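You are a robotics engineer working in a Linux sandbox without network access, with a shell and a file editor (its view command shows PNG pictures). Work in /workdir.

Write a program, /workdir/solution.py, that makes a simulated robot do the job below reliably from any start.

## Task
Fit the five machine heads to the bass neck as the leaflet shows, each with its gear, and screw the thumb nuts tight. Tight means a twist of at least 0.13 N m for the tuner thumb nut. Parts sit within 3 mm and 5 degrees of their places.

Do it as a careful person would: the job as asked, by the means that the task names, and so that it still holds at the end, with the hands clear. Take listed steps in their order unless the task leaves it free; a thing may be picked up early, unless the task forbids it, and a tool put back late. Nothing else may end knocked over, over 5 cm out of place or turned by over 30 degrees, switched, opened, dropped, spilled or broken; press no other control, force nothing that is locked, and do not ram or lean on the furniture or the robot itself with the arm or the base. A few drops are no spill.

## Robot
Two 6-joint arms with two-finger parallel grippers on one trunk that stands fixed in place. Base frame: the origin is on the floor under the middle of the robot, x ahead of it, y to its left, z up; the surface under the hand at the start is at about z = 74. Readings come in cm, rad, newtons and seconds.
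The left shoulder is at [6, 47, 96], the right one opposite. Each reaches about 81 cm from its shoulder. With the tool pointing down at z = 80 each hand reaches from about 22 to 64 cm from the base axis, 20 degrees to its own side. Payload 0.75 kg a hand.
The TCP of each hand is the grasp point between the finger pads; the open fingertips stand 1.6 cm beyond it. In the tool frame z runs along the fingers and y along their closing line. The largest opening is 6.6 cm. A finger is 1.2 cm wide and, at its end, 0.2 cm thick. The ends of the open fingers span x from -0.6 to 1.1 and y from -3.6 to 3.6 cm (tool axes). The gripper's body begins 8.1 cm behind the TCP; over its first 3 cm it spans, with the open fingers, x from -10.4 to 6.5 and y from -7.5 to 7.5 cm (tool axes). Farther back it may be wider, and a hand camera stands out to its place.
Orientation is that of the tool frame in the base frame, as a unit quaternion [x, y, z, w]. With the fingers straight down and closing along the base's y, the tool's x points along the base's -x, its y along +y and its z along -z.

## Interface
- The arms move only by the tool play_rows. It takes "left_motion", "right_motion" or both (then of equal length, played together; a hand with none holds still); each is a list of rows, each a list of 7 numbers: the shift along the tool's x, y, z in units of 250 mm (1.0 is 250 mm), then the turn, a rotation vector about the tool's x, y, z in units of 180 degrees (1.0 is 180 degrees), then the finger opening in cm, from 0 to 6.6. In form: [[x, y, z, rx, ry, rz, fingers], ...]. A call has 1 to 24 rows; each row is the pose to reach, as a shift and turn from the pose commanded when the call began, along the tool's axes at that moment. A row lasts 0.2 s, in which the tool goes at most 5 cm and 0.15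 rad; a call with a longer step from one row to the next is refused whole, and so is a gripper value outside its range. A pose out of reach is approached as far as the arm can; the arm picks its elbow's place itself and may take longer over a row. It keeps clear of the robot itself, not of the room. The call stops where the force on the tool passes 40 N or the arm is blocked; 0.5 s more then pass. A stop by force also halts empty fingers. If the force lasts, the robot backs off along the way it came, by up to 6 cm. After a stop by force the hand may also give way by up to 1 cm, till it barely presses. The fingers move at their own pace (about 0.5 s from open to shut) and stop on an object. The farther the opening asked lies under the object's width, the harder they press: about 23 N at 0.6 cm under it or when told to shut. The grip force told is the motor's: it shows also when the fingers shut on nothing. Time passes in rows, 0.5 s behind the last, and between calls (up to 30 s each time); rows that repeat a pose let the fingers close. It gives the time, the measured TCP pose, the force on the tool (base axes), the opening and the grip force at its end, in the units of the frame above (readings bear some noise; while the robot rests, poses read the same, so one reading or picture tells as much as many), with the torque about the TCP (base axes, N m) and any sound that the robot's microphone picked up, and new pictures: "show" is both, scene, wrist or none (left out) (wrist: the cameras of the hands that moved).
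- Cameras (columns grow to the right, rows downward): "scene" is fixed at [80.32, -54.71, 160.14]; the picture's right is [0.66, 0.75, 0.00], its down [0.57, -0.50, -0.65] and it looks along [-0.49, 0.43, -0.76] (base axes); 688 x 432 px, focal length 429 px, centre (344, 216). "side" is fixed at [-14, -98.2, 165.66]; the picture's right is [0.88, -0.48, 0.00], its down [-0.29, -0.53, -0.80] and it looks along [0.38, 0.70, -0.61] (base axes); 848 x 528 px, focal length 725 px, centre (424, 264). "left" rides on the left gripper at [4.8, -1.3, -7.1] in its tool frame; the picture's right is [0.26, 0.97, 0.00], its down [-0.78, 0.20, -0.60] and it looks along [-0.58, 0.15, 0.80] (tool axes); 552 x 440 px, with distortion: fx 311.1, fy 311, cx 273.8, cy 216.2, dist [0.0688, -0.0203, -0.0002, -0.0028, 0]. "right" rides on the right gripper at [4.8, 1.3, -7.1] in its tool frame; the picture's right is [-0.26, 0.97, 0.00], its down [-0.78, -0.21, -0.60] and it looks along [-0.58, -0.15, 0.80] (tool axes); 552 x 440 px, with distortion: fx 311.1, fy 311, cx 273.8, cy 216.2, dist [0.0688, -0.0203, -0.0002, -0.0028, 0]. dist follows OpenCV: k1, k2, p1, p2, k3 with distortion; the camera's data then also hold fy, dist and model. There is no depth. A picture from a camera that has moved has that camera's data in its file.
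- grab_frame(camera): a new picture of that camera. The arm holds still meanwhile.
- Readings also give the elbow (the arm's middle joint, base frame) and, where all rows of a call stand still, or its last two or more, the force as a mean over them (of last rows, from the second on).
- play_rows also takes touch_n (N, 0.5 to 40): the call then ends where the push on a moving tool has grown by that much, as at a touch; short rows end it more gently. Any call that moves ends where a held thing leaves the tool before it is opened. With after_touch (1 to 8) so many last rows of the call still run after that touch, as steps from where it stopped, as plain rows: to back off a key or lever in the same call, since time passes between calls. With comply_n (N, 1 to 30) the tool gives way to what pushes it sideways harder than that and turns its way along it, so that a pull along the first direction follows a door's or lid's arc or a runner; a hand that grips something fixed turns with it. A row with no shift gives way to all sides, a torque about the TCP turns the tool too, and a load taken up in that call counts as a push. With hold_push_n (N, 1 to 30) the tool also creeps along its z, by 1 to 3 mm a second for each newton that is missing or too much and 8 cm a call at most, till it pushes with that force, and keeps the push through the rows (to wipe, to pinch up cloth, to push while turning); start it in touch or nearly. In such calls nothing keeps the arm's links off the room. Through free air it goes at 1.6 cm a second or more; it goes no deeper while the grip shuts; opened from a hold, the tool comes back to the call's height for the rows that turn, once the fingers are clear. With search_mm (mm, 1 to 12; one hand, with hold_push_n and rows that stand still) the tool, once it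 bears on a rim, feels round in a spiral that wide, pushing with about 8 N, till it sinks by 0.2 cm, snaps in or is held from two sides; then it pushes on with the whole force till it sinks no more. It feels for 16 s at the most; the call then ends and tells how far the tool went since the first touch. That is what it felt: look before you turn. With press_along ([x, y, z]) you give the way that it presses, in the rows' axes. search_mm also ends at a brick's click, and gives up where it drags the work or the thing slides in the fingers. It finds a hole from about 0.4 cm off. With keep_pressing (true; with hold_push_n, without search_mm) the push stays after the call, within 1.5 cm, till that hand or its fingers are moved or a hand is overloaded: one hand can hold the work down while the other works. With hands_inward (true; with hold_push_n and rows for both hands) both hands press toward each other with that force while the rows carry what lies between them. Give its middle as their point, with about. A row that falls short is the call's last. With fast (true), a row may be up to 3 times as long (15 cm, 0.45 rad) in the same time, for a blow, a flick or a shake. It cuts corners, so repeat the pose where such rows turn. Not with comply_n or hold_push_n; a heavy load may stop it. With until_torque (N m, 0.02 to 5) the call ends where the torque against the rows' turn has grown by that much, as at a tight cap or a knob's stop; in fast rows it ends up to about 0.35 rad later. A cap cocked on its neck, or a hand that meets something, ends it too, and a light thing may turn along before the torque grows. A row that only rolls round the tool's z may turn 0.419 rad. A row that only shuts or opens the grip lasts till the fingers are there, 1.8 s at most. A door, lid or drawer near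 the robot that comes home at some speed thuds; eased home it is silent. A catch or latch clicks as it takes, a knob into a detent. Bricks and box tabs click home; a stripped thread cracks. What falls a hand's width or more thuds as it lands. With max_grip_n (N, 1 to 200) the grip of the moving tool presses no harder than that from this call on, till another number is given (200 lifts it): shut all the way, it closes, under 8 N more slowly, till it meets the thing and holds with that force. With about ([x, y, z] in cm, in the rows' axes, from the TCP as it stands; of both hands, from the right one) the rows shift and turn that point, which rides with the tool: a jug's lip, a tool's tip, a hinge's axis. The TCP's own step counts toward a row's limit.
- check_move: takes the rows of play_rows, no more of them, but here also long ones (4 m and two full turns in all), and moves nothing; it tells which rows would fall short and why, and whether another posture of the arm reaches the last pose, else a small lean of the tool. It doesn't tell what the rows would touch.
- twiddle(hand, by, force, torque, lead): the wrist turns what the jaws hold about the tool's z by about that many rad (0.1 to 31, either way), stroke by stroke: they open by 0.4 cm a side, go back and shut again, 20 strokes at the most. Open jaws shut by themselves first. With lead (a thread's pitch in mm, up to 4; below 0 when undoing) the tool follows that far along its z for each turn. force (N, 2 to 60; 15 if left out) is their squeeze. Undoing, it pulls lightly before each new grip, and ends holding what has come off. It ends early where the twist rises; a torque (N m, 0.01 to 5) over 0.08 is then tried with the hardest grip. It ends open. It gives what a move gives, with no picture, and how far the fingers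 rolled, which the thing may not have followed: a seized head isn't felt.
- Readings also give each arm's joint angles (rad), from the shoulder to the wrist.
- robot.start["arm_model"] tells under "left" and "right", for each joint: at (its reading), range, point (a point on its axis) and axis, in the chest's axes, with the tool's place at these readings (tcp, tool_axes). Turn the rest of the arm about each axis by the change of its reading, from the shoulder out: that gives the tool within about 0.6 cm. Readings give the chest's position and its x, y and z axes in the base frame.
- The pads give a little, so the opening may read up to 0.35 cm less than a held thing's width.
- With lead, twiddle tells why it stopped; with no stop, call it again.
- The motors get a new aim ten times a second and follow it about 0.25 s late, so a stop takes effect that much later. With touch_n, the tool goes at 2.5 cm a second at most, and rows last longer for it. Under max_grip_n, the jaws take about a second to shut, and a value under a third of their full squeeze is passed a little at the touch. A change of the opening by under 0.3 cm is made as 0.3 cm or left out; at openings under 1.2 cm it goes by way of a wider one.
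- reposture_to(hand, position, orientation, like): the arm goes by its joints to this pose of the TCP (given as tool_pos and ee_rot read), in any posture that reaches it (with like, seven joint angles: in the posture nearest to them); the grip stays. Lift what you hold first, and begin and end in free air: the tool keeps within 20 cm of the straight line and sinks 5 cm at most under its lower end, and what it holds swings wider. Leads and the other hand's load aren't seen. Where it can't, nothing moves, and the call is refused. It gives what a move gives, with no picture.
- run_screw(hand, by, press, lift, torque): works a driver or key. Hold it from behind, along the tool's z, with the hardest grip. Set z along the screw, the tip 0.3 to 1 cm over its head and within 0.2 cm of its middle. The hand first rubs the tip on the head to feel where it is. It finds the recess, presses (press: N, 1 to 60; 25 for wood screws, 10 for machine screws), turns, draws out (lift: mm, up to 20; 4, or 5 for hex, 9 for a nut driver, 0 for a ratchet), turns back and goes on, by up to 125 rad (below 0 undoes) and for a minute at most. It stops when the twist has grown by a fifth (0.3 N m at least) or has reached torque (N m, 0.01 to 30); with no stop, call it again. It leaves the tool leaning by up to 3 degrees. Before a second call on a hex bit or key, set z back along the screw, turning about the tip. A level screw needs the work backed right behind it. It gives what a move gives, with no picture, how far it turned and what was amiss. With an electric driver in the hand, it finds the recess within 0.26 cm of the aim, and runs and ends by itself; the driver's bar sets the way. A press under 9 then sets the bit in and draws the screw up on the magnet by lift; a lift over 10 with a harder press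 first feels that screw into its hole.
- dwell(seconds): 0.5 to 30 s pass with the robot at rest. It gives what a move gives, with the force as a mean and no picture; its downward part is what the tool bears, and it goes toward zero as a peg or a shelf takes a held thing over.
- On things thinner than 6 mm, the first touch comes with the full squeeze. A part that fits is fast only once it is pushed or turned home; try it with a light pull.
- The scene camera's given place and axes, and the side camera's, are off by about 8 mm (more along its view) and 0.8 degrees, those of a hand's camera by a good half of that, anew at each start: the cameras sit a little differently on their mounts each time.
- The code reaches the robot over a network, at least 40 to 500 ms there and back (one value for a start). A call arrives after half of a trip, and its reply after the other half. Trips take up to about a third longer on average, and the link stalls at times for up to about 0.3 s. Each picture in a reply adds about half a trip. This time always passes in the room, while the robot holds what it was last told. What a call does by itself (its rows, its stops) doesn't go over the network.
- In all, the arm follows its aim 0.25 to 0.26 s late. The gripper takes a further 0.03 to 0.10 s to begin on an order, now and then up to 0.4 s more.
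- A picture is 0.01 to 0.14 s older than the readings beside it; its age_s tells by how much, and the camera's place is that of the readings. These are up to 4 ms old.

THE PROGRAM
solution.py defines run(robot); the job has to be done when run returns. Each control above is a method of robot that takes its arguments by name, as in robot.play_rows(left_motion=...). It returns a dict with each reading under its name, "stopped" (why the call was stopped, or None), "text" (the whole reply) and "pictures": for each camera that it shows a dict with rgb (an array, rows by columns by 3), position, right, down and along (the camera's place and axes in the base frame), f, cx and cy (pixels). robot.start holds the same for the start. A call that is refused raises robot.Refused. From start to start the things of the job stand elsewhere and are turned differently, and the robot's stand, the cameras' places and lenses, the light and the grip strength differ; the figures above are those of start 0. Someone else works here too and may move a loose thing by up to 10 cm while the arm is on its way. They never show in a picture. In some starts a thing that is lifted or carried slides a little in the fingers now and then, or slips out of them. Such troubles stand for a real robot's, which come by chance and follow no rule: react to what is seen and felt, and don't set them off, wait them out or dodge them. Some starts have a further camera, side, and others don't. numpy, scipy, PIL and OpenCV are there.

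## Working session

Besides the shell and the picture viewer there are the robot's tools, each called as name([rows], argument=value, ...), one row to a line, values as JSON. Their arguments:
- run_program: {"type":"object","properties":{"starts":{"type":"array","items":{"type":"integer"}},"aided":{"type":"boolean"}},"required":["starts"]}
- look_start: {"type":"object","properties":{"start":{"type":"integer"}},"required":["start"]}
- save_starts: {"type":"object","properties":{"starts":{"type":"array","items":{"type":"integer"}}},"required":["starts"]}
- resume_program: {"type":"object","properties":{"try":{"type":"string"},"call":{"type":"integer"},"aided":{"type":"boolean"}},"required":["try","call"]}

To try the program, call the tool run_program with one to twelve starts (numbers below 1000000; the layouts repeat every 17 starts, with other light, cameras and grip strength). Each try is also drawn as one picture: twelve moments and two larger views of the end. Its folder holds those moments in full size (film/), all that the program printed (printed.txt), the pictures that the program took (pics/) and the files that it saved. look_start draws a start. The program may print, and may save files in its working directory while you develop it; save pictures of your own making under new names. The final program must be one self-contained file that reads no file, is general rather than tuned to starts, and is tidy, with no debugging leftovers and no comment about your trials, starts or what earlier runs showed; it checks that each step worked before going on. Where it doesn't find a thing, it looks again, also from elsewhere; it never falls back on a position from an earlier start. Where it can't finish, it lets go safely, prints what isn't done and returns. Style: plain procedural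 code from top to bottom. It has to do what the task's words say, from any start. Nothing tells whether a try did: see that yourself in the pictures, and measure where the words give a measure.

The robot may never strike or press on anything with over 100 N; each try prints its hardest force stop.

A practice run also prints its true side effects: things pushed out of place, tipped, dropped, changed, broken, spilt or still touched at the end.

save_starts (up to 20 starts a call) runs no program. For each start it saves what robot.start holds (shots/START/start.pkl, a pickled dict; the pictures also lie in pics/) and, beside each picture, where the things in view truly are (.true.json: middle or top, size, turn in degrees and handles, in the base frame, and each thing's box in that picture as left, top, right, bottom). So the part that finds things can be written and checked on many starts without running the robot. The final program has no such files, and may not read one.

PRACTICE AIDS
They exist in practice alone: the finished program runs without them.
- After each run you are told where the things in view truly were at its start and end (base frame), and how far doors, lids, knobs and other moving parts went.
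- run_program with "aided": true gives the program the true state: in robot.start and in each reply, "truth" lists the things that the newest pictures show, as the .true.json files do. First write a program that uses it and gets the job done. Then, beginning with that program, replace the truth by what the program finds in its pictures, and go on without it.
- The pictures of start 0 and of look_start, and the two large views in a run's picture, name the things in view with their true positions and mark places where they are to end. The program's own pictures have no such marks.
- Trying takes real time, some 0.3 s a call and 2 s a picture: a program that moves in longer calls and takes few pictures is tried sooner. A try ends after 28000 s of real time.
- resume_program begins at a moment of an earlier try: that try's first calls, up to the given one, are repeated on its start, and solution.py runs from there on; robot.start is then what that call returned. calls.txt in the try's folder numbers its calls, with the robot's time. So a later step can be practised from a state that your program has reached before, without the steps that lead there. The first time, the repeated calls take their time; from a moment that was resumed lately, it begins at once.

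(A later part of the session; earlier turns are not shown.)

```bash
cd /workdir && cat src/45_survey.py src/50_shapes.py
```

```text
def axes_for(lean, toward, roll):
    """Axes whose z points down, leaning toward a bearing, and whose x points away from the bearing roll."""
    return turn(lean * np.array([np.sin(toward), -np.cos(toward), 0])) @ rot_z(roll) @ DOWN


BEARINGS = np.arange(-180, 180, 20) * np.pi / 180
CAMERA_AXES = np.array([axes_for(lean, toward, roll) for lean in (0.15, 0.4, 0.65, 0.85)
                        for toward in BEARINGS[::1 if lean > 0.5 else 2] for roll in BEARINGS])


def viewpoints(hand, target, distance_, steepest=0.9):
    """Tool poses from which the hand's camera has a free view of the target."""
    arm = job.arm[hand]
    R = CAMERA_AXES[-CAMERA_AXES[:, 2, 2] > np.cos(steepest)]
    C = np.tile(np.eye(4), (len(R), 1, 1))
    C[:, :3, :3], C[:, :3, 3] = R, target - R @ (distance_ * unit([0, -0.33 if arm.part else -0.12, 1]))
    T = C @ inv(mount(hand))
    good = slack(joints_for(hand, T)) > 0.1
    C, T = C[good], T[good]
    if len(T):
        sight = target + unit(C[:, None, :3, 3] - target) * np.arange(1.5, 9)[:, None]
        T = T[(distance(FURNITURE, sight).min(1) > 0.6) & (room(T, hand_points(hand, arm.width)[::2], obstacles()) > 1.8)]
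    return T


def look(hand, target, distance_, count=1, steepest=0.9):
    """Pictures of the target from well different directions."""
    if not job.arm[OTHER[hand]].part:
        park(OTHER[hand])
    arm = job.arm[hand]
    for farther in (1, 1.2, 1.5, 1.9):
        choices = viewpoints(hand, target, distance_ * farther, steepest)
        if len(choices) > 15:
            break
    if not len(choices):
        raise Trouble("the %s hand's camera can't get a view" % hand)
    joints, directions = joints_for(hand, choices), unit((choices @ mount(hand))[:, :3, 3] - target)
    views, apart = [], np.full(len(choices), 1.0)
    for _ in range(count):
        k = np.argmax(apart - 0.1 * abs(joints - arm.q).max(1) + 0.3 * np.minimum(slack(joints), 0.4))
        travel(hand, choices[k])
        views.append(snap(hand))
        apart = np.minimum(apart, norm(directions - directions[k], axis=1))
    return views


def find_board(hand):
    """Look about until the holes of the headstock are found."""
    s = SIDE[hand]
    for x, y in [(51, 3), (51, 3 + 10 * s), (51, 3 - 10 * s), (60, 0), (42, 0), (55, -20), (55, 25)]:
        for roll, distance_ in ((0.5 * s, 30), (1.0 * s, 25)):
            R = axes_for(0.05, roll, roll)
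            q = inverse(hand, pose(R, [x, y, NECK_TOP] - R @ apply(MOUNT[hand], [0, 0, distance_])))
            if slack(q) > -0.1:
                follow(hand, thinned(hand, joint_way(job.arm[hand].q, q)))
                if calibrate(hand, snap(hand)):
                    return
    raise Trouble("the %s hand's camera doesn't find the headstock" % hand)


def calibrate_arm(hand, count=10):
    """Take the pictures of the holes that teach the most about the arm."""
    arm = job.arm[hand]
    random, choices, lessons = np.random.default_rng(0), [], []
    targets = [(HEADSTOCK, d) for d in (15, 17, 19, 22, 26)] + [(HOLES[10:14].mean(0), 20), (HOLES[14:].mean(0), 22)]
    for target, distance_ in targets[:7 if hand == "left" else 5]:
        poses = viewpoints(hand, target, distance_, 0.7)
        poses = poses[room(poses, gripper_points(WIDE)[::3], [CLUTTER]) > 2.5] if len(poses) else poses
        choices += list(random.permutation(poses)[:18])
    for T in choices:
        view = SimpleNamespace(**{**vars(arm.views[0]), "q": joints_for(hand, T), "maps": {}})
        pixels = project(view, apply(inv(camera(view)), HOLES))
        free = (pixels[:, 1] < 140) | (abs(pixels[:, 0] - view.K[0, 2]) < 0.45 * pixels[:, 1])
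        view.holes = {k: pixels[k] for k in np.nonzero(in_frame(view, pixels, 15) & free)[0]}
        J = np.stack([hole_misses(view, arm.calibration + 1e-5 * e) / 1e-5 for e in np.eye(18)], 1) \
            if len(view.holes) > 5 else np.zeros((1, 18))
        lessons.append(J.T @ J / 0.5 ** 2)
    for _ in range(min(3 * count, len(choices))):
        if len(arm.views) >= count:
            return
        ways = abs(joints_for(hand, np.array(choices)) - arm.q).max(1)
        gains = np.linalg.slogdet(arm.information + np.array(lessons))[1] - np.linalg.slogdet(arm.information)[1]
        k = np.argmax(gains / (1 + ways * (3 if len(arm.views) < 3 else 0.5)))
        lessons.pop(k)
        try:
            travel(hand, choices.pop(k))
        except Trouble:
            continue
        calibrate(hand, snap(hand))
    raise Trouble("the %s arm can't be calibrated" % hand)


# ---------------------------------------------------------------- the parts and their outlines in a picture

def drum(radius, low, high, at=(0, 0), n=24):
    return np.vstack([circle(radius, n, low), circle(radius, n, high)]) + [*at, 0]


def head_pieces():
    """A machine head as convex pieces: z along its stud, x toward its paddle, the origin under its plate."""
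    ring = drum(0.42, 0, 0.17, n=12)
    plate = np.vstack([ring + [x, y, 0] for x in (-1.12, 1.12) for y in (-1.03, 2.11)])
    paddle = np.vstack([drum(0.94, -0.18, 0.18, n=32), drum(1, -0.09, 0.09, n=32)])
    a = np.arctan2(paddle[:, 1], paddle[:, 0])
    paddle[:, :2] *= (1 - 0.035 * np.cos(3 * a) - 0.013 * np.cos(5 * a))[:, None] * [1.527, 1.675]
    return [plate, np.vstack([drum(0.69, -3.01, 0), circle(0.62, 24, -3.08)]), drum(0.33, 0.17, 0.82), drum(0.21, 0.82, 1.5),
            drum(0.17, -0.54, 0, PIN[:2]), paddle + [5.35, 1.94, 0.69],
            drum(0.39, -1.23, 1.23, (1.94, 0.69))[:, [2, 0, 1]], drum(0.27, 1.47, 4.0, (1.94, 0.69))[:, [2, 0, 1]],
            corners((1.23, 1.47), (1.53, 2.35), (0.17, 1.16)), corners((-1.47, -1.23), (1.53, 2.35), (0.17, 1.16))]


HEAD = SimpleNamespace(
    name="machine head", look="metal", size=7.0, faint=0.38, clear=0.48, middle=np.array([1.5, 1.0, 0.0]), pieces=head_pieces(),
    solids=[box([-1.54, -1.45, 0], [1.54, 2.53, 0.18]), rod([0, 0, -3.15], [0, 0, 0], 0.7), rod([0, 0, 0], [0, 0, 1.6], 0.34),
            box([-1.48, 1.53, 0], [1.48, 2.35, 1.17]), rod([1.4, 1.94, 0.7], [4, 1.94, 0.7], 0.27),
            rod([5.3, 1.94, 0.5], [5.3, 1.94, 0.9], 1.68), rod([0, 1.9, -0.55], [0, 1.9, 0], 0.2)],
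    core=np.vstack([corners((-1.1, 0, 1.1), (-1, 0.5, 2), [0.1]), corners((-0.3, 0.3), [0], (-1, -1.8, -2.7)), [[0, 0, 1.1]],
                    corners((-1, 0, 1, 2.2, 3.2), [1.94], [0.7]), circle(1.15, 8) + [5.35, 1.94, 0.69], [[5.35, 1.94, 0.69]]]),
    usual=RACK_SEATS, turns=Rotation.random(4000, random_state=0).as_matrix(), doubt=[1, 1, 1, 0.3, 0.3, 0.3])
AXIS_TURNS = np.array([np.eye(3)] + [rot_z(a) @ rot_y(tilt) for tilt in (0.5, 1.0, np.pi / 2) for a in np.arange(12) * np.pi / 6])
GEAR = SimpleNamespace(
    name="gear", look="brass", size=2.7, faint=0.5, clear=0.5, middle=np.array([0, 0, 0.35]), pieces=[drum(1.31, 0, 0.7, n=40)],
    solids=[rod([0, 0, 0], [0, 0, 0.7], 1.36)], core=drum(1.1, 0.1, 0.6, n=8),
    usual=[pose(p=peg) for peg in PEGS], turns=AXIS_TURNS, doubt=[1, 1, 1, 0.2, 0.2, 1e-3])
NUT = SimpleNamespace(
    name="thumb nut", look="black", size=2.0, faint=0.55, clear=0.55, middle=np.array([0, 0, 0.55]),
    pieces=[np.vstack([drum(0.885, 0, 0.95, n=32), circle(0.78, 32, 1.1)])],
    solids=[rod([0, 0, 0], [0, 0, 1.1], 0.9)], core=drum(0.75, 0.12, 0.95, n=8),
    usual=[], turns=AXIS_TURNS, doubt=[1, 1, 1, 0.2, 0.2, 1e-3])
# Colour differences count in full at an edge; brightness, which highlights spoil, counts a little.
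EDGE_COLOURS = {"metal": np.float32([[1, -0.5, 0.08], [-1, -0.5, 0.08], [0, 0.95, 0.05]]),
                "brass": np.float32([[0.3, -0.5, 0.1], [-0.3, -0.5, 0.1], [0, 1.0, 0.05]]),
                "black": np.float32([[0.6, 0, 0], [0, 0.6, 0], [0, 0, 0.4]])}


def hull_mask(view, hulls):
    mask = np.zeros(view.rgb.shape[:2], np.uint8)
    for hull in hulls:
        cv2.fillConvexPoly(mask, np.round(np.clip(hull, -3000, 3000) * 16).astype(np.int32), 1, shift=4)
    return mask


def hidden(view):
    """The pixels that the fingers of either hand cover."""
    if "hidden" not in view.maps:
        levels, hulls = np.r_[1.62, np.arange(1, -6.1, -0.5)], []
        other = inv(camera(view)) @ true_pose(OTHER[view.hand], view.other[0])
        for M, width in [(inv(mount(view.hand)), view.width)] + [(other, view.other[1])] * int(other[2, 3] > 5):
            for side in (-1, 1):
                pixels = project(view, apply(M, finger(side, width, levels)))
                pixels = pixels.reshape(len(levels), -1, 2).astype(np.float32)
                hulls += [cv2.convexHull(np.vstack(pixels[k:k + 2]))[:, 0] for k in range(len(levels) - 1)]
        view.maps["hidden"] = cv2.dilate(hull_mask(view, hulls), np.ones((7, 7), np.uint8))
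    return view.maps["hidden"]


def likeness(view, look):
    """For each pixel, 0 to 1: how much it looks like bright metal, brass or black plastic."""
    if look not in view.maps:
        rgb = cv2.GaussianBlur(view.rgb * view.gains, (0, 0), 0.7)
        red, blue = tints(rgb)
        green = rgb[..., 1]
        if look == "metal":
            like = np.exp(-0.5 * (np.where(red > 0, red / 0.25, red / 0.1) ** 2 + (np.minimum(blue - 0.03, 0) / 0.1) ** 2))
        elif look == "brass":
            like = np.maximum(np.clip((-blue - 0.25) / 0.25, 0, 1), np.clip((green - 225) / 20, 0, 1))
        else:
            grey = np.clip((0.5 - red) / 0.25, 0, 1) * np.clip((red + 0.14) / 0.08, 0, 1) * np.clip((blue + 0.25) / 0.1, 0, 1)
            shade = rgb.max(2) / np.percentile(rgb.max(2)[::8, ::8], 65)
            like = np.maximum(grey * np.clip((180 - green) / 30, 0, 1), np.clip((0.44 - shade) / 0.16, 0, 1))
        view.maps[look] = like.astype(np.float32)
    return view.maps[look]


def outline(view, M, shape, spacing=2.5):
    """The visible outline of a part at M in the camera's frame: its points, their pixels and normals."""
    hulls, rows = [], []
    for piece in shape.pieces:
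        pixels = project(view, apply(M, piece))
        order = cv2.convexHull(pixels.astype(np.float32), returnPoints=False)[:, 0]
        loop = np.r_[order, order[0]]
        sides = np.diff(pixels[loop], axis=0) + 1e-9
        length = np.r_[0, np.cumsum(norm(sides, axis=1))]
        at = np.arange(spacing / 2, min(length[-1], 2000), spacing)
        k = np.searchsorted(length, at) - 1
        share = ((at - length[k]) / (length[k + 1] - length[k]))[:, None]
        rows.append(np.c_[piece[loop[k]] * (1 - share) + piece[loop[k + 1]] * share, unit(sides[k][:, ::-1] * [1, -1])])
        hulls.append(pixels[order])
    rows = np.vstack(rows)
    pixels = project(view, apply(M, rows[:, :3]))
    beside = pixels + 2.2 * rows[:, 3:]
    seen = in_frame(view, beside)
    x, y = np.round(beside[seen]).astype(int).T
    seen[seen] = (hull_mask(view, hulls) | hidden(view))[y, x] == 0
    C, local = camera(view), apply(M, rows[:, :3])
    seen &= distance(WOOD, apply(C, local - unit(local) * np.array([0.3, 1.2, 2.5])[:, None, None]), 0.1).min(0) > -0.15
    return rows[seen, :3], pixels[seen], rows[seen, 3:]


def edges(view, look, pixels, normals, reach):
    """How far along each normal the part's edge lies, and how clear it is."""
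    if "edge " + look not in view.maps:
        view.maps["edge " + look] = (view.rgb * view.gains) @ EDGE_COLOURS[look]
    steps = np.arange(-reach - 2, reach + 2.1, 0.5)
    lines = pixels[:, None] + steps[:, None] * normals[:, None]
    colour, like, at = sample(view.maps["edge " + look], lines), sample(likeness(view, look), lines), steps[4:-4]
    change = norm(colour[:, 5:-3] - colour[:, 3:-5], axis=2)
    merit = np.sqrt(change) * np.maximum(like[:, :-8] - like[:, 8:] + 0.15, 0.02) * np.exp(-0.5 * (at / reach) ** 2)
    change *= abs(at - at[merit.argmax(1)][:, None]) < 1.3
    w = np.maximum(change - change.max(1, keepdims=True) / 2, 0) + 1e-9
    return (w * at).sum(1) / w.sum(1), np.clip(merit.max(1) / 2, 0, 1)


def fit(shape, sights, T, spread, reaches, frame=None):
    """Fit a part's pose to sights, each a view with the pose of T's frame in its camera.

    The spread holds for shifts and turns in the given frame, or else in the part's own. The last unknown is by how
    many pixels the picture widens the part. Gives the pose and the share of the outline that lies on an edge.
    """
    frame = T if frame is None else frame
    x, share, inner = np.zeros(7), 0.0, inv(frame) @ T
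    for reach in reaches:
        found = []
        for view, M in sights:
            points, pixels, normals = outline(view, M @ nudged(frame, x) @ inner, shape, max(2.0, reach / 2))
            if len(points):
                offset, weight = edges(view, shape.look, pixels, normals, reach)
                found.append((view, M, points, pixels + offset[:, None] * normals, normals, weight))
        if not found:
            return T, 0.0

        def misses(y):
            P = nudged(frame, y) @ inner
            return np.concatenate([(((project(view, apply(M @ P, points)) - goal) * normals).sum(1) + y[6]) * weight
                                   for view, M, points, goal, normals, weight in found])

        x = solve(misses, x, [*spread, 0.3], max(reach / 5, 0.5), 2)[0]
        weight = np.concatenate([f[5] for f in found])
        share = np.mean(weight * (abs(misses(x)) < 1.2 * weight))
    return nudged(frame, x) @ inner, float(share)


def silhouette(view, M, shape):
    """The pixels that a part at M in the camera's frame covers."""
    return hull_mask(view, [cv2.convexHull(project(view, apply(M, piece)).astype(np.float32))[:, 0] for piece in shape.pieces])


def on_board(views):
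    return [(view, inv(camera(view))) for view in views]


def in_hand(views):
    return [(view, inv(mount(view.hand))) for view in views]
```

```bash
cd /workdir && cat src/55_find.py src/60_grasps.py
```

```text
# ---------------------------------------------------------------- finding the parts

def evidence(views, look, points, blur):
    """How much the pictures agree that each point has this look."""
    flat = points.reshape(len(points), -1, 3)
    total, count = np.zeros(flat.shape[:2], np.float32), np.zeros(flat.shape[:2], np.float32)
    for view in views:
        local = apply(inv(camera(view)), flat)
        pixels = project(view, local)
        seen = (in_frame(view, pixels) & (local[..., 2] > 4)) * (1 - sample(hidden(view).astype(np.float32), pixels))
        like = cv2.GaussianBlur(likeness(view, look), (0, 0), blur * view.K[0, 0] / max(np.median(local[..., 2]), 10))
        total += seen * np.log(sample(like, pixels) + 0.08)
        count += seen
    return (np.exp(total / np.maximum(count, 0.01)) - 0.08).reshape(points.shape[:-1]) * (count > 0.5).reshape(points.shape[:-1])


def candidates(views, shape, low, high):
    """Places in a stretch of the bench where such a part may lie, the likeliest first."""
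    cell = 0.3
    xs, ys, zs = np.arange(low[0], high[0], cell), np.arange(low[1], high[1], cell), np.arange(74.5, 80.6, 0.7)
    points = np.stack(np.meshgrid(xs, ys, zs, indexing="ij"), -1)
    height = distance(FURNITURE, points)
    field = evidence(views, shape.look, points, 0.15) * (height > 0.25) * (height < shape.size / 2)
    field *= (distance(part_solids(), points, 1.0) > 0.6).all(2, keepdims=True)
    top = ndimage.gaussian_filter(field.max(2), shape.size / 4 / cell) - ndimage.gaussian_filter(field.max(2), shape.size * 0.7 / cell)
    peaks = np.argwhere((top == ndimage.maximum_filter(top, int(0.7 * shape.size / cell))) & (top > 0.06))
    levels = ndimage.gaussian_filter(field, [shape.size / 4 / cell] * 2 + [0.5]).argmax(2)
    return [points[i, j, levels[i, j]] for i, j in sorted(peaks, key=lambda p: -top[tuple(p)])]


def cover(views, shape, T):
    """How much of the part's silhouette has its look, and by how many square cm that outweighs the rest."""
    sums = np.zeros(3)
    for view, M in views:
        like = likeness(view, shape.look)[silhouette(view, M @ T, shape) > hidden(view)]
        sums += like.sum(), len(like), (2 * like - 1).sum() * (apply(M @ T, shape.middle)[2] / view.K[0, 0]) ** 2
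    return sums[0] / max(sums[1], 1), sums[2] / len(views)


def guesses(views, shape, near, count):
    """Rough poses that put the part's core where the pictures show its look."""
    cell, half = 0.25, 32
    steps = np.arange(-half, half + 1) * cell
    field = evidence(views, shape.look, near + np.stack(np.meshgrid(steps, steps, steps, indexing="ij"), -1), 0.2).ravel()
    strides = np.array([len(steps) ** 2, len(steps), 1])
    reach = np.arange(-4, 5) * (2 if shape is HEAD else 1)
    shifts = corners(reach, reach, reach[1:-1] * 1.5).astype(int)
    cores = np.round((shape.core - shape.middle) @ np.swapaxes(shape.turns, 1, 2) / cell).astype(int)
    starts, moves = ((cores + half) @ strides).astype(np.int32), (shifts @ strides).astype(np.int32)
    lows = (shape.turns[:, 2] @ (np.vstack(shape.pieces)[::3] - shape.middle).T).min(1)
    scores = np.stack([field[starts + m].mean(1) for m in moves], 1)
    scores[near[2] + shifts[:, 2] * cell + lows[:, None] < TABLE_TOP - 0.5] = 0
    found = []
    for k in np.argsort(-scores.max(1))[:count]:
        R = shape.turns[k]
        found.append(pose(R, near + shifts[scores[k].argmax()] * cell - R @ shape.middle))
    return found


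def locate(views, shape, near, likely=()):
    """The pose of the part that lies near a place, and how well it fits (0 to 1)."""
    views = [v for v in views if in_frame(v, project(v, apply(inv(camera(v)), near)), 20)]
    sights, tried, best = on_board(views), [], (None, 0.0, -np.inf)
    if not views:
        return best[:2]
    rough = sorted(guesses(views, shape, near, 120), key=lambda T: -cover(sights, shape, T)[1])
    for T in [T for T in [*likely, *shape.usual] if norm(apply(T, shape.middle) - near) < shape.size] + rough:
        if len(tried) < 8 and all(gap(T, other)[1] > 0.5 for other in tried):
            tried.append(T)
            T, share = fit(shape, sights, T, shape.doubt, [10, 8, 6, 4, 3, 2])
            like, area = cover(sights, shape, T)
            if area * (0.5 + share) > best[2]:
                best = T, min(share, like), area * (0.5 + share)
    return best[:2]


def ground(place):
    return MAT_TOP if distance(BENCH[1:], place * [1, 1, 0] + 70 * UP) < 0.01 else TABLE_TOP


def shows_hole(views, T, z):
    """Above zero if the pictures show a hole in the nut's end at z, below zero if they show none."""
    vote = 0.0
    for view, M in on_board(views):
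        facing = -unit(apply(M @ T, [0, 0, z])) @ (M @ T)[:3, 2] * np.sign(z - NUT.middle[2])
        bright = view.rgb.mean(2, dtype=np.float32) + 3
        inner, outer = (np.median(sample(bright, project(view, apply(M @ T, circle(r, 16, z)))[None])) for r in (0.12, 0.52))
        vote += max(facing - 0.2, 0) * (0.82 - inner / outer)
    return vote


def settled(views, shape, T):
    """A gear or nut stands level if it nearly does, and the right way up or not as its hole shows."""
    if shape is HEAD:
        return T
    over = turned(np.eye(4), [np.pi, 0, 0], shape.middle)
    T = T @ over if T[2, 2] < 0 else T
    if T[2, 2] > (0.9 if shape is NUT else 0.98):
        level = pose(p=apply(T, shape.middle) - shape.middle)
        T = fit(shape, on_board(views), level, [1, 1, 1, 1e-3, 1e-3, 1e-3], [4, 3, 2])[0]
        for z in (ground(T[:3, 3]), PEGS[0][2]):
            if abs(T[2, 3] - z) < 0.25:
                T[2, 3] = z
                T = fit(shape, on_board(views), T, [1, 1, 1e-3, 1e-3, 1e-3, 1e-3], [2])[0]
    return T @ over if shape is NUT and shows_hole(views, T, 1.1) > shows_hole(views, T, 0) else T


def middle_of(part):
    return apply(part.T, part.shape.middle)


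def nearer_hand(place):
    return min(SIDE, key=lambda hand: norm((shoulder(hand) - job.arm[hand].calibration[12:15] - place)[:2]))


def overlaps(shape, T, parts):
    solids = [s for p in parts for s in placed(p.T, p.shape.solids)]
    return bool(solids) and np.mean(distance(solids, apply(T, shape.core)) < 0.35) > 0.15


def loose(shape):
    return [part for part in job.parts if part.shape is shape and part.seat is None]


def forget(parts):
    job.parts = [part for part in job.parts if all(part is not gone for gone in parts)]


def list_parts(views, shape, low, high, least):
    """Add the parts of this shape that the pictures show in a stretch of the bench and that aren't listed yet."""
    tried = []
    for _ in range(2):
        places = [p for p in candidates(views, shape, low, high) if all(norm(p - old) > 0.5 for old in tried)][:12]
        tried += places
        for T, quality in sorted([locate(views, shape, p) for p in places], key=lambda found: -found[1]):
            if quality > least and not overlaps(shape, T, job.parts):
                job.parts.append(SimpleNamespace(shape=shape, T=T, quality=quality, seat=None, tries=0))


def survey(shapes):
    """Look over the whole bench, each time from other places, and list the loose parts of these shapes anew."""
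    views, again = [], job.surveys > 0
    job.surveys += 1
    for x, y in [(-10, 4), (-10, -12), (-10, -28), (10, -28), (10, -12), (10, 4),
                 (10, 21), (-10, 20), (-10, 37), (-10, 54), (8, 56), (9, 39)]:
        target = np.array([x, y, MAT_TOP + 1]) + again * job.random.uniform(-4, 4, 3) * [1, 1, 0]
        try:
            views += look(nearer_hand(target), target, 30, 1, 0.7 if again else 0.45)
        except Trouble as trouble:
            print("Skipped a view:", trouble)
    for shape in shapes:
        forget(loose(shape))
        list_parts(views, shape, (-23, -48), (20, 72), shape.faint)


def inspect(part):
    """Take a close look at a loose part and at the heads around it. If it isn't there, it is struck off the list."""
    shape, near = part.shape, middle_of(part)
    views = look(nearer_hand(near), near, 19 if shape is HEAD else 14, 3)
    T, part.quality = locate(views, shape, near, [part.T])
    if part.quality < shape.clear or overlaps(shape, T, [other for other in job.parts if other.seat is not None]):
        forget([part])
        raise Trouble("no %s lies where one was seen" % shape.name)
    part.T = settled(views, shape, T)
    forget([other for other in job.parts if other is not part and other.seat is None and overlaps(other.shape, other.T, [part])])
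    if shape is HEAD:
        list_parts(views, HEAD, near[:2] - 9, near[:2] + 9, HEAD.faint)


def past_others(view, part):
    """The view with those parts blanked out that may stand in front of this one."""
    mask, M = hidden(view), inv(camera(view))
    for other in job.parts:
        if other is not part and middle_of(other)[2] > middle_of(part)[2] - 0.2 and norm(middle_of(other) - middle_of(part)) < 12:
            mask = mask | cv2.dilate(silhouette(view, M @ other.T, other.shape), np.ones((9, 9), np.uint8))
    return SimpleNamespace(**{**vars(view), "maps": {**view.maps, "hidden": mask}})


def refit(part, views, spread, reaches=(6, 4, 3, 2)):
    """The part's pose as these pictures have it, and whether they show it at all. The spread is in the board's axes."""
    sights = on_board([past_others(view, part) for view in views])
    T, share = fit(part.shape, sights, part.T, spread, reaches, pose(p=middle_of(part)))
    return T, min(share, cover(sights, part.shape, T)[0])


# ---------------------------------------------------------------- grasps, and the way from one to the next

TIP = np.array([0.39, 0.0, 1.62])   # the middle of the fingertips' edge
LEANS = np.radians([-62, -58, -54, -50, -46, -41, -35, -28, -20, -10, 0, 10, 20, 28, 35, 41, 46, 50, 54, 58, 62])


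def pinches(name, frame, depth, bearings, leans, width, play_, cost):
    """Grasps about the frame's z: the fingers close across it and their lowest corner lies depth below its origin."""
    grasps = []
    for bearing in np.radians(bearings):
        for lean in leans:
            R, edge = DOWN @ rot_y(lean), 0.51 * np.sign(lean)
            corner = np.array([edge * np.cos(2 * lean), 0, -depth])
            T = frame @ pose(rot_z(bearing)) @ pose(R, corner - R @ (TIP - [edge, 0, 0]))
            grasps.append(SimpleNamespace(name=name, T=T, width=width, opening=width + 2 * play_, cost=cost + 0.3 * lean ** 2))
    return grasps


def fits_round(shape, grasp):
    """Whether the fingers pass the rest of the part as they close."""
    dense = np.linspace(1.62, -6, 40)
    fingers = np.vstack([finger(side, opening, dense) for side in (-1, 1)
                         for opening in np.linspace(grasp.width + 0.3, grasp.opening + 0.2, 3)])
    fingers = np.vstack([fingers, (fingers[:-2] + fingers[2:]) / 2])
    return distance(shape.solids, apply(grasp.T, fingers)).min() > 0.11


def head_grasps():
    round_ = np.arange(0, 360, 7.5)
    grasps = pinches("stud and worm", pose(p=[0, 1.0, 0.7]), 0.38, (0, 180), LEANS, 2.69, 0.55, 0.0)
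    grasps += pinches("stud", pose(p=[0, 0, 0.7]), 0.38, round_, LEANS, 0.68, 0.6, 0.3)
    grasps += pinches("plate", pose(p=[0, 0, 0.09]), 0.4, (90, 270), LEANS, 3.08, 0.55, 0.2)
    grasps += pinches("paddle", pose(p=[5.35, 1.94, 0.69]), 0.5, range(0, 360, 30), LEANS[4:-4:2], 3.3, 0.55, 0.8)
    for a in np.radians(range(0, 360, 30)):
        grasps += pinches("post", pose(rot_z(a) @ rot_y(np.pi / 2), [0, 0, -1.9]), 0.5, (0, 180), LEANS[4:-4:2], 1.38, 0.6, 0.1)
    return [grasp for grasp in grasps if fits_round(HEAD, grasp)]


SPINS = np.array([pose(rot_z(a)) for a in np.radians(range(0, 360, 10))])
HEAD.grasps, HEAD.spins = head_grasps(), SPINS[:1]
GEAR.grasps, GEAR.spins = pinches("rim", pose(p=[0, 0, 0.35]), 0.25, [0], LEANS, 2.65, 0.5, 0.0), SPINS
NUT.grasps, NUT.spins = pinches("rim", pose(p=[0, 0, 0.55]), 0.35, [0], LEANS, 1.8, 0.55, 0.0), SPINS
LYING = Rotation.align_vectors([UP], [[0.1, -0.844, 0.527]])[0].as_matrix()
HEAD.rests = [rot_z(a) @ LYING for a in np.radians(range(0, 360, 20))]
GEAR.rests = [np.eye(3)]
NUT.rests = [np.eye(3)] * 3 + [rot_z(a) @ rot_y(np.pi / 2) for a in np.radians(range(0, 360, 45))]
HEAD.rise, GEAR.rise, NUT.rise = 4.0, 1.8, 1.6
# How far a part may be from where it was seen (board's axes), and how far it may slide in the fingers (tool's axes).
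HEAD.shift, HEAD.slide = [0.3, 0.3, 0.05, 0.02, 0.02, 0.03], [0.2, 0.06, 0.2, 0.15, 0.15, 0.15]
GEAR.shift = NUT.shift = [0.3, 0.3, 0.01, 0.002, 0.002, 0.002]
GEAR.slide = NUT.slide = [0.1, 0.02, 0.1, 0.005, 0.05, 0.005]


def backed(T, by):
    """Tool poses drawn back along the fingers."""
    return T @ pose(p=[0, 0, -by])


def grasp_costs(hand, grasps, places, solids, rise):
    """How awkward each grasp is on a part at each of these places, with room to rise; infinite if it can't be done."""
    T = places[:, None] @ np.array([grasp.T for grasp in grasps])
    reach = np.min([slack(joints_for(hand, P.reshape(-1, 4, 4))) for P in (T, backed(T, 3), shifted(T, rise * UP))], 0)
    reach, costs = reach.reshape(T.shape[:2]), np.full(T.shape[:2], np.inf)
    openings = np.array([grasp.opening for grasp in grasps])
    for opening in np.unique(openings):
        chosen = (reach > 0.01) & (openings == opening) & (T[..., 2, 2] < -0.4)
        if chosen.any():
            P, points = T[chosen], gripper_points(opening)
            beside = np.minimum(room(shifted(P, 0.4 * UP), points, solids), room(backed(P, 3), points, solids))
            tight = 2.5 * np.maximum(0.45 - beside, 0) + 8 * np.maximum(0.3 - reach[chosen], 0) ** 2 + 0.4 * (1 + P[:, 2, 2])
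            costs[chosen] = np.where(np.minimum(room(P, points, solids), beside) > 0.05, tight, np.inf)
    return costs + [grasp.cost for grasp in grasps]


def resting_places(part):
    """Poses in which the part can lie free on the mat between the two arms."""
    shape, solids, places = part.shape, obstacles(part)[len(BENCH):], []
    for x, y, _ in corners((-12, -9), (4, 10, 16, 22, 28), [0]):
        for R in shape.rests:
            low = (np.vstack(shape.pieces) @ R[2]).min()
            places.append(pose(R, ([x, y, 0] - R @ shape.middle) * [1, 1, 0] + (MAT_TOP - low) * UP))
    places = np.array(places)
    points = skin(shape.solids, 1.0) @ np.swapaxes(places[:, :3, :3], 1, 2) + places[:, None, :3, 3]
    places = places[(distance(solids, points).min(1) > 1.2) & (points[..., 0].min(1) > -16.5)]
    return job.random.permutation(places)[:60 if shape is HEAD else 16]


def plan(part, goal):
    """The next move of a part toward its goal: straight there, or to a place on the mat that serves better.

    Gives the hand, the grasp, the part's pose before and after as the grasp has them, and whether that is the goal.
    """
    shape, solids = part.shape, obstacles(part)
    choices = [(hand, grasp) for hand in SIDE for grasp in shape.grasps]

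    def costs(places, chosen, rise):
        variants = (places[:, None] @ shape.spins).reshape(-1, 4, 4)
        groups = [(hand, [choices[k][1] for k in chosen if choices[k][0] == hand]) for hand in SIDE]
        table = np.hstack([grasp_costs(hand, grasps, variants, solids, rise) for hand, grasps in groups if grasps])
        table = table.reshape(len(places), len(shape.spins), -1)
        return table.min(1), table.argmin(1)

    def doubts(chosen):
        return np.array([sum(0.7 * (hand == choices[k][0]) * (gap(T, part.T @ shape.spins[spins[0, k]] @ choices[k][1].T) < np.array([2, 0.35])).all()
                             for hand, T in job.failed) for k in chosen])

    places, chosen = np.array([part.T, goal]), np.arange(len(choices))
    table, spins = costs(places, chosen, shape.rise)
    table[0] += doubts(chosen)
    if table.sum(0).min() > 1.6 and np.isfinite(table[0]).any():
        usable = [job.random.permutation(np.nonzero(np.isfinite(row))[0])[:110] for row in table]
        chosen = np.unique(np.concatenate([*usable, [table.sum(0).argmin()]]))
        rests = resting_places(part)
        more = costs(shifted(rests, 0.1 * UP), chosen, 3) if len(rests) else (np.zeros((0, len(chosen))), np.zeros((0, len(chosen)), int))
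        places, table, spins = np.vstack([places, rests]), np.vstack([table[:, chosen], more[0]]), np.vstack([spins[:, chosen], more[1]])
    to_go = np.r_[np.inf, 0, np.full(len(places) - 2, 30.0)]
    for _ in range(3):
        onward = (table + to_go[:, None]).min(0)
        to_go[2:] = np.minimum(to_go[2:], 0.6 + (table[2:] + onward).min(1))
    total = table[0] + table + to_go[:, None]
    place, k = np.unravel_index(total.argmin(), total.shape)
    if not np.isfinite(total[place, k]):
        raise Trouble("no hand can get hold of the %s" % shape.name)
    hand, grasp = choices[chosen[k]]
    return SimpleNamespace(hand=hand, grasp=grasp, start=part.T @ shape.spins[spins[0, k]], cost=total[place, k],
                           end=places[place] @ shape.spins[spins[place, k]], last=place == 1)
```

```bash
cd /workdir && cat src/65_handle.py src/80_job.py; cat dev/init.py dev/tools.py dev/lib.py dev/show.py exp/e15.py
```

```text
# ---------------------------------------------------------------- picking up and putting down

def held_pose(hand):
    return tool(hand) @ job.arm[hand].hold


def check_hold(hand):
    """Look at the part in the fingers and note how it sits there. Gives the picture."""
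    arm, view = job.arm[hand], snap(hand)
    shape, sights = arm.part.shape, in_hand([view])
    hold, share = fit(shape, sights, arm.hold, shape.slide, (4, 3, 2), pose(p=TIP - 0.4 * UP))
    n = len(outline(view, sights[0][1] @ hold, shape)[0])
    if n > 100 and share > 0.45:
        arm.hold = hold
    arm.part.T, like = held_pose(hand), cover(sights, shape, arm.hold)[0]
    keep(view, 'hold', held=arm.hold, shape=shape.look, first=arm.first); print('   hold n %d share %.2f like %.2f w %.2f' % (n, share, like, arm.width), (inv(arm.first) @ hold)[:3, 3].round(2), np.degrees(turn_of(inv(arm.first) @ hold)).round(1))  # DEV
    if arm.width < arm.grasp.width - 0.55:
        raise Trouble("the %s has slipped in the fingers" % shape.name)
    return view


def pick(part, step):
    """Close in on the part, with a last look on the way, take it and lift it."""
    hand, grasp, shape, arm = step.hand, step.grasp, part.shape, job.arm[step.hand]
    part.T = step.start
    park(OTHER[hand])
    travel(hand, backed(part.T @ grasp.T, 3), grasp.opening)
    for back in (2.0, 1.2):
        view = snap(hand)
        T, quality = refit(part, [view], shape.shift)
        keep(view, 'last', H=T, shape=shape.look); print('   last look q %.2f' % quality, (T - part.T)[:3, 3].round(2), np.degrees(gap(T, part.T)[1]).round(1))  # DEV
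        if quality < 0.4 or gap(T, part.T)[0] > 0.7:
            raise Trouble("the %s no longer lies where it was seen" % shape.name)
        part.T = T
        move(hand, backed(part.T @ grasp.T, back), 0.5)
    job.failed.append((hand, part.T @ grasp.T))
    for back in (0.5, 0.0):
        move(hand, backed(part.T @ grasp.T, back), 0.3)
    tell(hand, 'at part', part.T @ grasp.T)  # DEV
    hold, meant = inv(tool(hand)) @ part.T, inv(grasp.T)
    width = set_fingers(hand, 0, max_grip_n=200)
    tell(hand, 'shut', part.T @ grasp.T)  # DEV
    if not -0.5 < width - grasp.width < 0.15:
        raise Trouble("the fingers missed the %s" % shape.name)
    arm.part, arm.grasp, arm.hold = part, grasp, shifted(meant, (hold - meant)[:3, 3] * [1, 0, 1])
    arm.first = arm.hold  # DEV
    arm.origin = part.T
    move(hand, shifted(tool(hand), shape.rise * UP), 0.5)
    check_hold(hand)
    job.failed.pop()


def let_go(hand):
    """Open the fingers and draw them back."""
    arm = job.arm[hand]
    arm.part.T, arm.part = held_pose(hand), None
    set_fingers(hand, arm.grasp.opening)
    move(hand, backed(tool(hand), 3), 0.6)


def lower(hand, place, height, learn=0.6, step=0.3):
    """Bring the held part to a height over a place. Gives the height that it got to."""
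    move(hand, shifted(place, height * UP) @ inv(job.arm[hand].hold), step, learn=learn)
    tell(hand, 'lower %.2f got %s' % (height, (held_pose(hand) - place)[:3, 3].round(2)))  # DEV
    return held_pose(hand)[2, 3] - place[2, 3]


def hover(hand, place, height):
    """Bring the held part well over a place and ease it down to the height."""
    for above in (0.2, 0.1, 0.0):
        lower(hand, place, height + above)
        if norm((held_pose(hand) - place)[:3, 3] - (height + above) * UP) < 0.1:
            break


def put_down(hand, place):
    """Lay the held part on the mat."""
    arm = job.arm[hand]
    travel(hand, shifted(place, 3 * UP) @ inv(arm.hold))
    check_hold(hand)
    lower(hand, place, 0.8, step=0.6)
    lower(hand, place, 0.0, 0)
    let_go(hand)


def hole_shift(hand, view):
    """How far the holes near a seat lie from where they are thought, in a picture past the held head."""
    C, shifts = camera(view), []
    covered = cv2.dilate(silhouette(view, inv(mount(hand)) @ job.arm[hand].hold, HEAD) | hidden(view), np.ones((9, 9), np.uint8))
    for part in job.parts:
        if part.seat is not None:
            covered |= silhouette(view, inv(C) @ part.T, part.shape)
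    for k, hole in enumerate(HOLES[:10]):
        pixel = project(view, apply(inv(C), hole))
        if in_frame(view, pixel, 10) and not covered[int(pixel[1]), int(pixel[0])]:
            for _ in range(2):
                pixel = None if pixel is None else hole_middle(view, C, k, pixel)
            if pixel is not None:
                shifts.append(on_level(view, C, pixel, NECK_TOP)[0] - hole)
    print('   holes', np.round(shifts, 2).tolist())  # DEV
    return np.median(shifts, 0) if shifts else np.zeros(3)


FEELERS = np.vstack([np.zeros(3), circle(0.14, 6)[[0, 3, 1, 4, 2, 5]], circle(0.27, 10)])


def feel_in(hand, place, rim, depth):
    """Lower the held part through the height at which it may catch, trying round about until it goes in."""
    for k, offset in enumerate(FEELERS):
        there = shifted(place, offset)
        if k:
            lower(hand, there, rim + 0.6, 0)
        if k % 4 == 3:
            check_hold(hand)
        hover(hand, there, rim + 0.2)
        if lower(hand, there, rim - depth - 0.15, 0, 0.15) < rim - depth + 0.1:
            return there
    raise Trouble("the %s doesn't go in" % job.arm[hand].part.shape.name)


def insert_head(hand, place, seat):
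    """Put the post through its hole and the pin into the small one."""
    travel(hand, shifted(place, HEAD.rise * UP) @ inv(job.arm[hand].hold))
    check_hold(hand)
    lower(hand, place, 3.8)
    place = shifted(place, hole_shift(hand, check_hold(hand)))
    feel_in(hand, place, 3.15, 0.55)
    for height in (1.7, 0.8):
        lower(hand, place, height, 0.3)
    for yaw in (0, 0.05, -0.05, 0.1, -0.1):
        if lower(hand, place @ pose(rot_z(yaw)), -0.2 - 3 * abs(yaw), 0, 0.15) < 0.22:
            break
    let_go(hand)


def over_stud(hand, place, seat):
    """Bring the held gear or nut over a stud. Gives its place by where the picture shows that machine head."""
    arm, head = job.arm[hand], fitted(HEAD, seat)
    travel(hand, shifted(place, arm.part.shape.rise * UP) @ inv(arm.hold))
    lower(hand, place, arm.part.shape.rise - 0.2)
    view = check_hold(hand)
    T, quality = refit(head, [view], [0.08, 0.08, 0.04, 0.002, 0.002, 0.02], (4, 3, 2))
    keep(view, 'stud', H=T); print('   stud q %.2f' % quality, (T - head.T)[:3, 3].round(2))  # DEV
    return shifted(place, (T - head.T)[:3, 3]) if quality > 0.5 else place


def insert_gear(hand, place, seat):
    """Thread the gear onto the stud and let it slide down."""
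    place = over_stud(hand, place, seat)
    feel_in(hand, place, 0.55, 0.35)
    let_go(hand)


# ---------------------------------------------------------------- the job

# Height over the headstock at which each part ends, and at which the fingers let it go.
HEAD.level, HEAD.release, HEAD.insert = 0.0, 0.0, insert_head
GEAR.level, GEAR.release, GEAR.insert = 0.17, 1.0, insert_gear


def fitted(shape, seat):
    return next((part for part in job.parts if part.shape is shape and part.seat == seat), None)


def seat_pose(shape, seat, height):
    base = SEATS[seat] if shape is HEAD else pose(p=[*fitted(HEAD, seat).T[:2, 3], NECK_TOP])
    return shifted(base, height * UP)


def check_seat(part, seat, hand):
    """Look at a part from two sides and note it as fitted if it sits as it should."""
    shape, goal = part.shape, seat_pose(part.shape, seat, part.shape.level)
    views = look(hand, apply(goal, shape.middle), 16 if shape is HEAD else 13, 2)
    part.T = shifted(goal, 0.25 * UP)
    part.T, quality = refit(part, views, [0.3, 0.3, 0.5, 0.05, 0.05, 0.05], (10, 8, 6, 4, 3, 2))
    off, angle = (part.T - goal)[:3, 3], gap(part.T, goal)[1] if shape is HEAD else np.arccos(min(part.T[2, 2], 1))
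    [keep(v, 'seat', H=part.T, shape=shape.look) for v in views]; print('SEAT', shape.name, seat, off.round(2), np.degrees(turn_of(inv(goal) @ part.T)).round(1), 'q %.2f' % quality)  # DEV
    if quality < 0.45 or norm(off[:2]) > 0.3 or off[2] > 0.25 or angle > 0.1:
        raise Trouble("the %s doesn't sit right" % shape.name)
    part.seat = seat


def free_hands():
    """After a mishap: lay down what a hand still holds and draw the hands back."""
    for hand, arm in job.arm.items():
        if arm.part and arm.width < 0.25:
            forget([arm.part])
            arm.part = None
        if arm.part:
            shape = arm.part.shape
            move(hand, shifted(tool(hand), max(NECK_TOP + 4.5 - held_pose(hand)[2, 3], 0) * UP))
            places = (resting_places(arm.part)[:, None] @ shape.spins).reshape(-1, 4, 4)
            costs = grasp_costs(hand, [arm.grasp], shifted(places, 0.1 * UP), obstacles(), 3)[:, 0]
            put_down(hand, places[costs.argmin()] if np.isfinite(costs.min()) else arm.origin)
        elif room(tool(hand)[None], gripper_points(arm.width), obstacles())[0] < 1:
            set_fingers(hand, max(arm.opening, arm.width + 1))
            move(hand, backed(tool(hand), 3))


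def fit_part(shape, seat):
    """Fit one part to a seat."""
    for _ in range(12):
        if not loose(shape):
            survey([shape])
        if not loose(shape):
            continue
        part = min(loose(shape), key=lambda p: norm(middle_of(p) - HEADSTOCK) + 15 * p.tries)
        try:
            for _ in range(4):
                inspect(part)
                step = plan(part, seat_pose(shape, seat, shape.release))
                print('PLAN', job.robot.n, shape.name, seat, step.hand, step.grasp.name, np.degrees(np.arcsin(step.grasp.T[2, 0] if step.grasp.name != 'post' else 0)).round(), step.start[:3, 3].round(1), 'tilt', np.degrees(np.arccos(step.start[2, 2].clip(-1, 1))).round(), step.end[:3, 3].round(1), step.cost.round(2), 'q %.2f' % part.quality)  # DEV
                pick(part, step)
                if step.last:
                    shape.insert(step.hand, step.end, seat)
                    check_seat(part, seat, step.hand)
                    return
                put_down(step.hand, step.end)
        except Trouble as trouble:
            print("Trying again:", trouble)
            part.tries += 1
            free_hands()
    raise Trouble("a %s can't be fitted" % shape.name)
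def begin(robot):
    job.robot, job.parts, job.surveys, job.failed, job.random = robot, [], 0, [], np.random.default_rng(0)
    job.arm = {hand: SimpleNamespace(calibration=np.r_[np.zeros(12), 46.0, -14.0, np.zeros(4)], views=[], casts=[np.zeros(3)],
                                     opening=WIDE, way=np.zeros(6), bias=np.zeros(6), part=None, hold=None,
                                     information=np.diag(CALIBRATION_SPREAD ** -2.0)) for hand in SIDE}
    note(robot.start)
    for arm in job.arm.values():
        arm.aim = arm.read
# ---- development helpers
import pickle as _pk, time as _time, os as _os
np.set_printoptions(suppress=True, precision=3, linewidth=200)
class Counted:
    def __init__(self, robot, n=0):
        self.r, self.n, self.start, self.Refused = robot, n, robot.start, robot.Refused
    def __getattr__(self, name):
        f = getattr(self.r, name)
        def g(**kw):
            self.n += 1
            r = f(**kw)
            if r.get('stopped') or 'out of reach' in r['text']:
                print('  !', self.n, name, ' | '.join(l for l in r['text'].split('\n') if not any(l.startswith(p) for p in ('clock','left_','right_','chest')))[:300])
            return r
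        return g
LOG = []
def keep(view, tag='', **kw):
    LOG.append(dict(tag=tag, view=view, C=camera(view), n=job.robot.n, tools={h: tool(h) for h in SIDE}, q={h: job.arm[h].q for h in SIDE},
                    widths={h: job.arm[h].width for h in SIDE}, **kw))
    return view
def _strip():
    for a in job.arm.values():
        for v in a.views: v.maps = {}
    for e in LOG:
        if 'view' in e: e['view'].maps = {}
_out = open('out.txt', 'w')
_print = print
def print(*a, **k):
    _print(*a, **k, file=_out); _out.flush()
class _P(_pk.Pickler):
    def persistent_id(s, o):
        for sh in (HEAD, GEAR, NUT):
            if o is sh: return sh.look
class _U(_pk.Unpickler):
    def persistent_load(s, i): return dict(metal=HEAD, brass=GEAR, black=NUT)[i]
def save():
    _strip()
    arms = {h: SimpleNamespace(**{**vars(a), 'part': None}) for h, a in job.arm.items()}
    log = [dict(e, view=SimpleNamespace(**{**vars(e['view']), 'rgb': cv2.imencode('.jpg', e['view'].rgb, [1, 97, cv2.IMWRITE_JPEG_SAMPLING_FACTOR, cv2.IMWRITE_JPEG_SAMPLING_FACTOR_444])[1]})) if 'view' in e else e for e in LOG]
    _pk.dump(dict(log=log, arm=arms), open('log.pkl', 'wb'))
def checkpoint(name):
    _strip()
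    d = {k: v for k, v in vars(job).items() if k not in ('robot', 'reply')}
    with open('cp_%s.pkl' % name, 'wb') as f: _P(f).dump(dict(job=d, n=job.robot.n))
    print('checkpoint', name, 'call', job.robot.n, 'clock', job.reply['clock'])
def restore(robot, path):
    d = _U(open(path, 'rb')).load()
    vars(job).update(d['job'])
    job.robot = Counted(robot, d['n'])
    for p in job.parts: p.shape = dict(metal=HEAD, brass=GEAR, black=NUT)[p.shape.look]
    note(robot.start)
    if not hasattr(job, 'failed'): job.failed, job.random = [], np.random.default_rng(0)
def guarded(f):
    import traceback
    def run(robot):
        try: f(robot)
        except Exception as e:
            print(traceback.format_exc()); _print('FAILED', repr(e))
        finally: save()
    return run
def tell(hand, tag='', goal=None):
    a = job.arm[hand]; T = tool(hand)
    s = '' if goal is None else ' miss %s %s' % ((T[:3, 3] - goal[:3, 3]).round(2), np.degrees(turn_of(T[:3, :3] @ goal[:3, :3].T)).round(1))
    print('%d t%.0f %s %s at %s F %s M %s w %.2f g %.0f%s %s' % (job.robot.n, job.reply['clock'], hand[0], tag, T[:3, 3].round(2), a.force, a.moment, a.width, job.reply[hand + '_grip_force'], s, job.reply['stopped'] or ''))
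def said():
    t=job.reply['text']; return ' | '.join(l for l in t.split('\n') if not any(l.startswith(p) for p in ('clock','left_','right_','chest','left joints','right joints')))
LOG=[]
import sys,glob,pickle,time; sys.path.insert(0,'/workdir/dev')
for _f in sorted(glob.glob('/workdir/src/*.py')): exec(compile(open(_f).read(),_f,'exec'))
if 'begin' not in globals(): exec(open('/workdir/dev/init.py').read())
from sheet import sheet
from plot import plot
np.set_printoptions(suppress=True,precision=3,linewidth=200)
exec(open('/workdir/dev/rect.py').read())
exec(open('/workdir/dev/mock.py').read())
import json
def truth(st):
    """things in the board frame, from the saved start of the same layout"""
    T={}
    for f in glob.glob('/workdir/shots/%d/pics/*.true.json'%(st%17)):
        for t in json.load(open(f))['things']: T[(t['name'],tuple(t['centre']))]=t
    B=[(43.1,-17.5),(43.1,-12.5),(48.1,-17.5),(48.1,-22.5),(48.1,-7.5),(38.1,-12.5),(48.1,-17.5),(53.1,-12.5),(48.1,-17.5),(48.1,-12.5),(48.1,-7.5),(48.1,-17.5),(58.1,-17.5),(43.1,-2.5),(48.1,-12.5),(48.1,-17.5),(43.1,-7.5)][st%17]
    out={'machine head':[],'tuner gear':[],'tuner thumb nut':[]}
    for (n,c),t in T.items():
        if n in out: out[n].append((np.array(c)-[*B,0],t['tilt'],t['yaw']))
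    return dict(metal=out['machine head'],brass=out['tuner gear'],black=out['tuner thumb nut']),B

def load(run):
    d=pickle.load(open(glob.glob('/workdir/runs/%s*/log.pkl'%run)[0],'rb')); job.arm=d['arm']; job.parts=[]
    for e in d['log']:
        if 'view' in e and e['view'].rgb.ndim<3: e['view'].rgb=cv2.imdecode(e['view'].rgb,1)
    return d['log']
SH={'metal':HEAD,'brass':GEAR,'black':NUT}
class _U(pickle.Unpickler):
    def persistent_load(s, i): return SH[i]
def load_cp(path):
    vars(job).update(_U(open(glob.glob('/workdir/runs/'+path)[0],'rb')).load()['job'])
exec(open('/workdir/dev/lib.py').read())
run=sys.argv[1]; tags=sys.argv[2].split(','); cols=int(sys.argv[3]); sc=float(sys.argv[4]); pad=int(sys.argv[5]) if len(sys.argv)>5 else 0
L=load(run)
SH={'metal':HEAD,'brass':GEAR,'black':NUT}; ims=[];lab=[]
for e in L:
    if 'view' not in e: continue
    if tags!=['all'] and e['tag'] not in tags and str(e['n']) not in tags: continue
    v=e['view']; sh=SH[e.get('shape','metal')]
    if 'H' in e or 'held' in e:
        M=inv(e['C'])@e['H'] if 'H' in e else inv(mount(v.hand))@e['held']
        ims.append(draw(v,M,sh,sc,pad,full=not pad))
    else: ims.append(cv2.resize(v.rgb,None,fx=sc if not pad else 0.6,fy=sc if not pad else 0.6))
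    lab.append('%d %s'%(e['n'],e['tag']))
sheet(ims,'v/a.png',cols,labels=lab)
@guarded
def run(robot):
    begin(Counted(robot))
    park('right'); find_board('left'); calibrate_arm('left')
    job.arm['right'].calibration[12:15]=job.arm['left'].calibration[12:15]
    park('left'); find_board('right'); calibrate_arm('right')
    survey([HEAD,GEAR,NUT])
    for a in job.arm.values(): a.views=a.views[:1]
    checkpoint('over')
    for p in job.parts: print(p.shape.name,middle_of(p).round(1),round(p.quality,2))
    for shape in (HEAD, GEAR):
        for seat in range(5):
            fit_part(shape, seat)
        checkpoint(shape.look)
```

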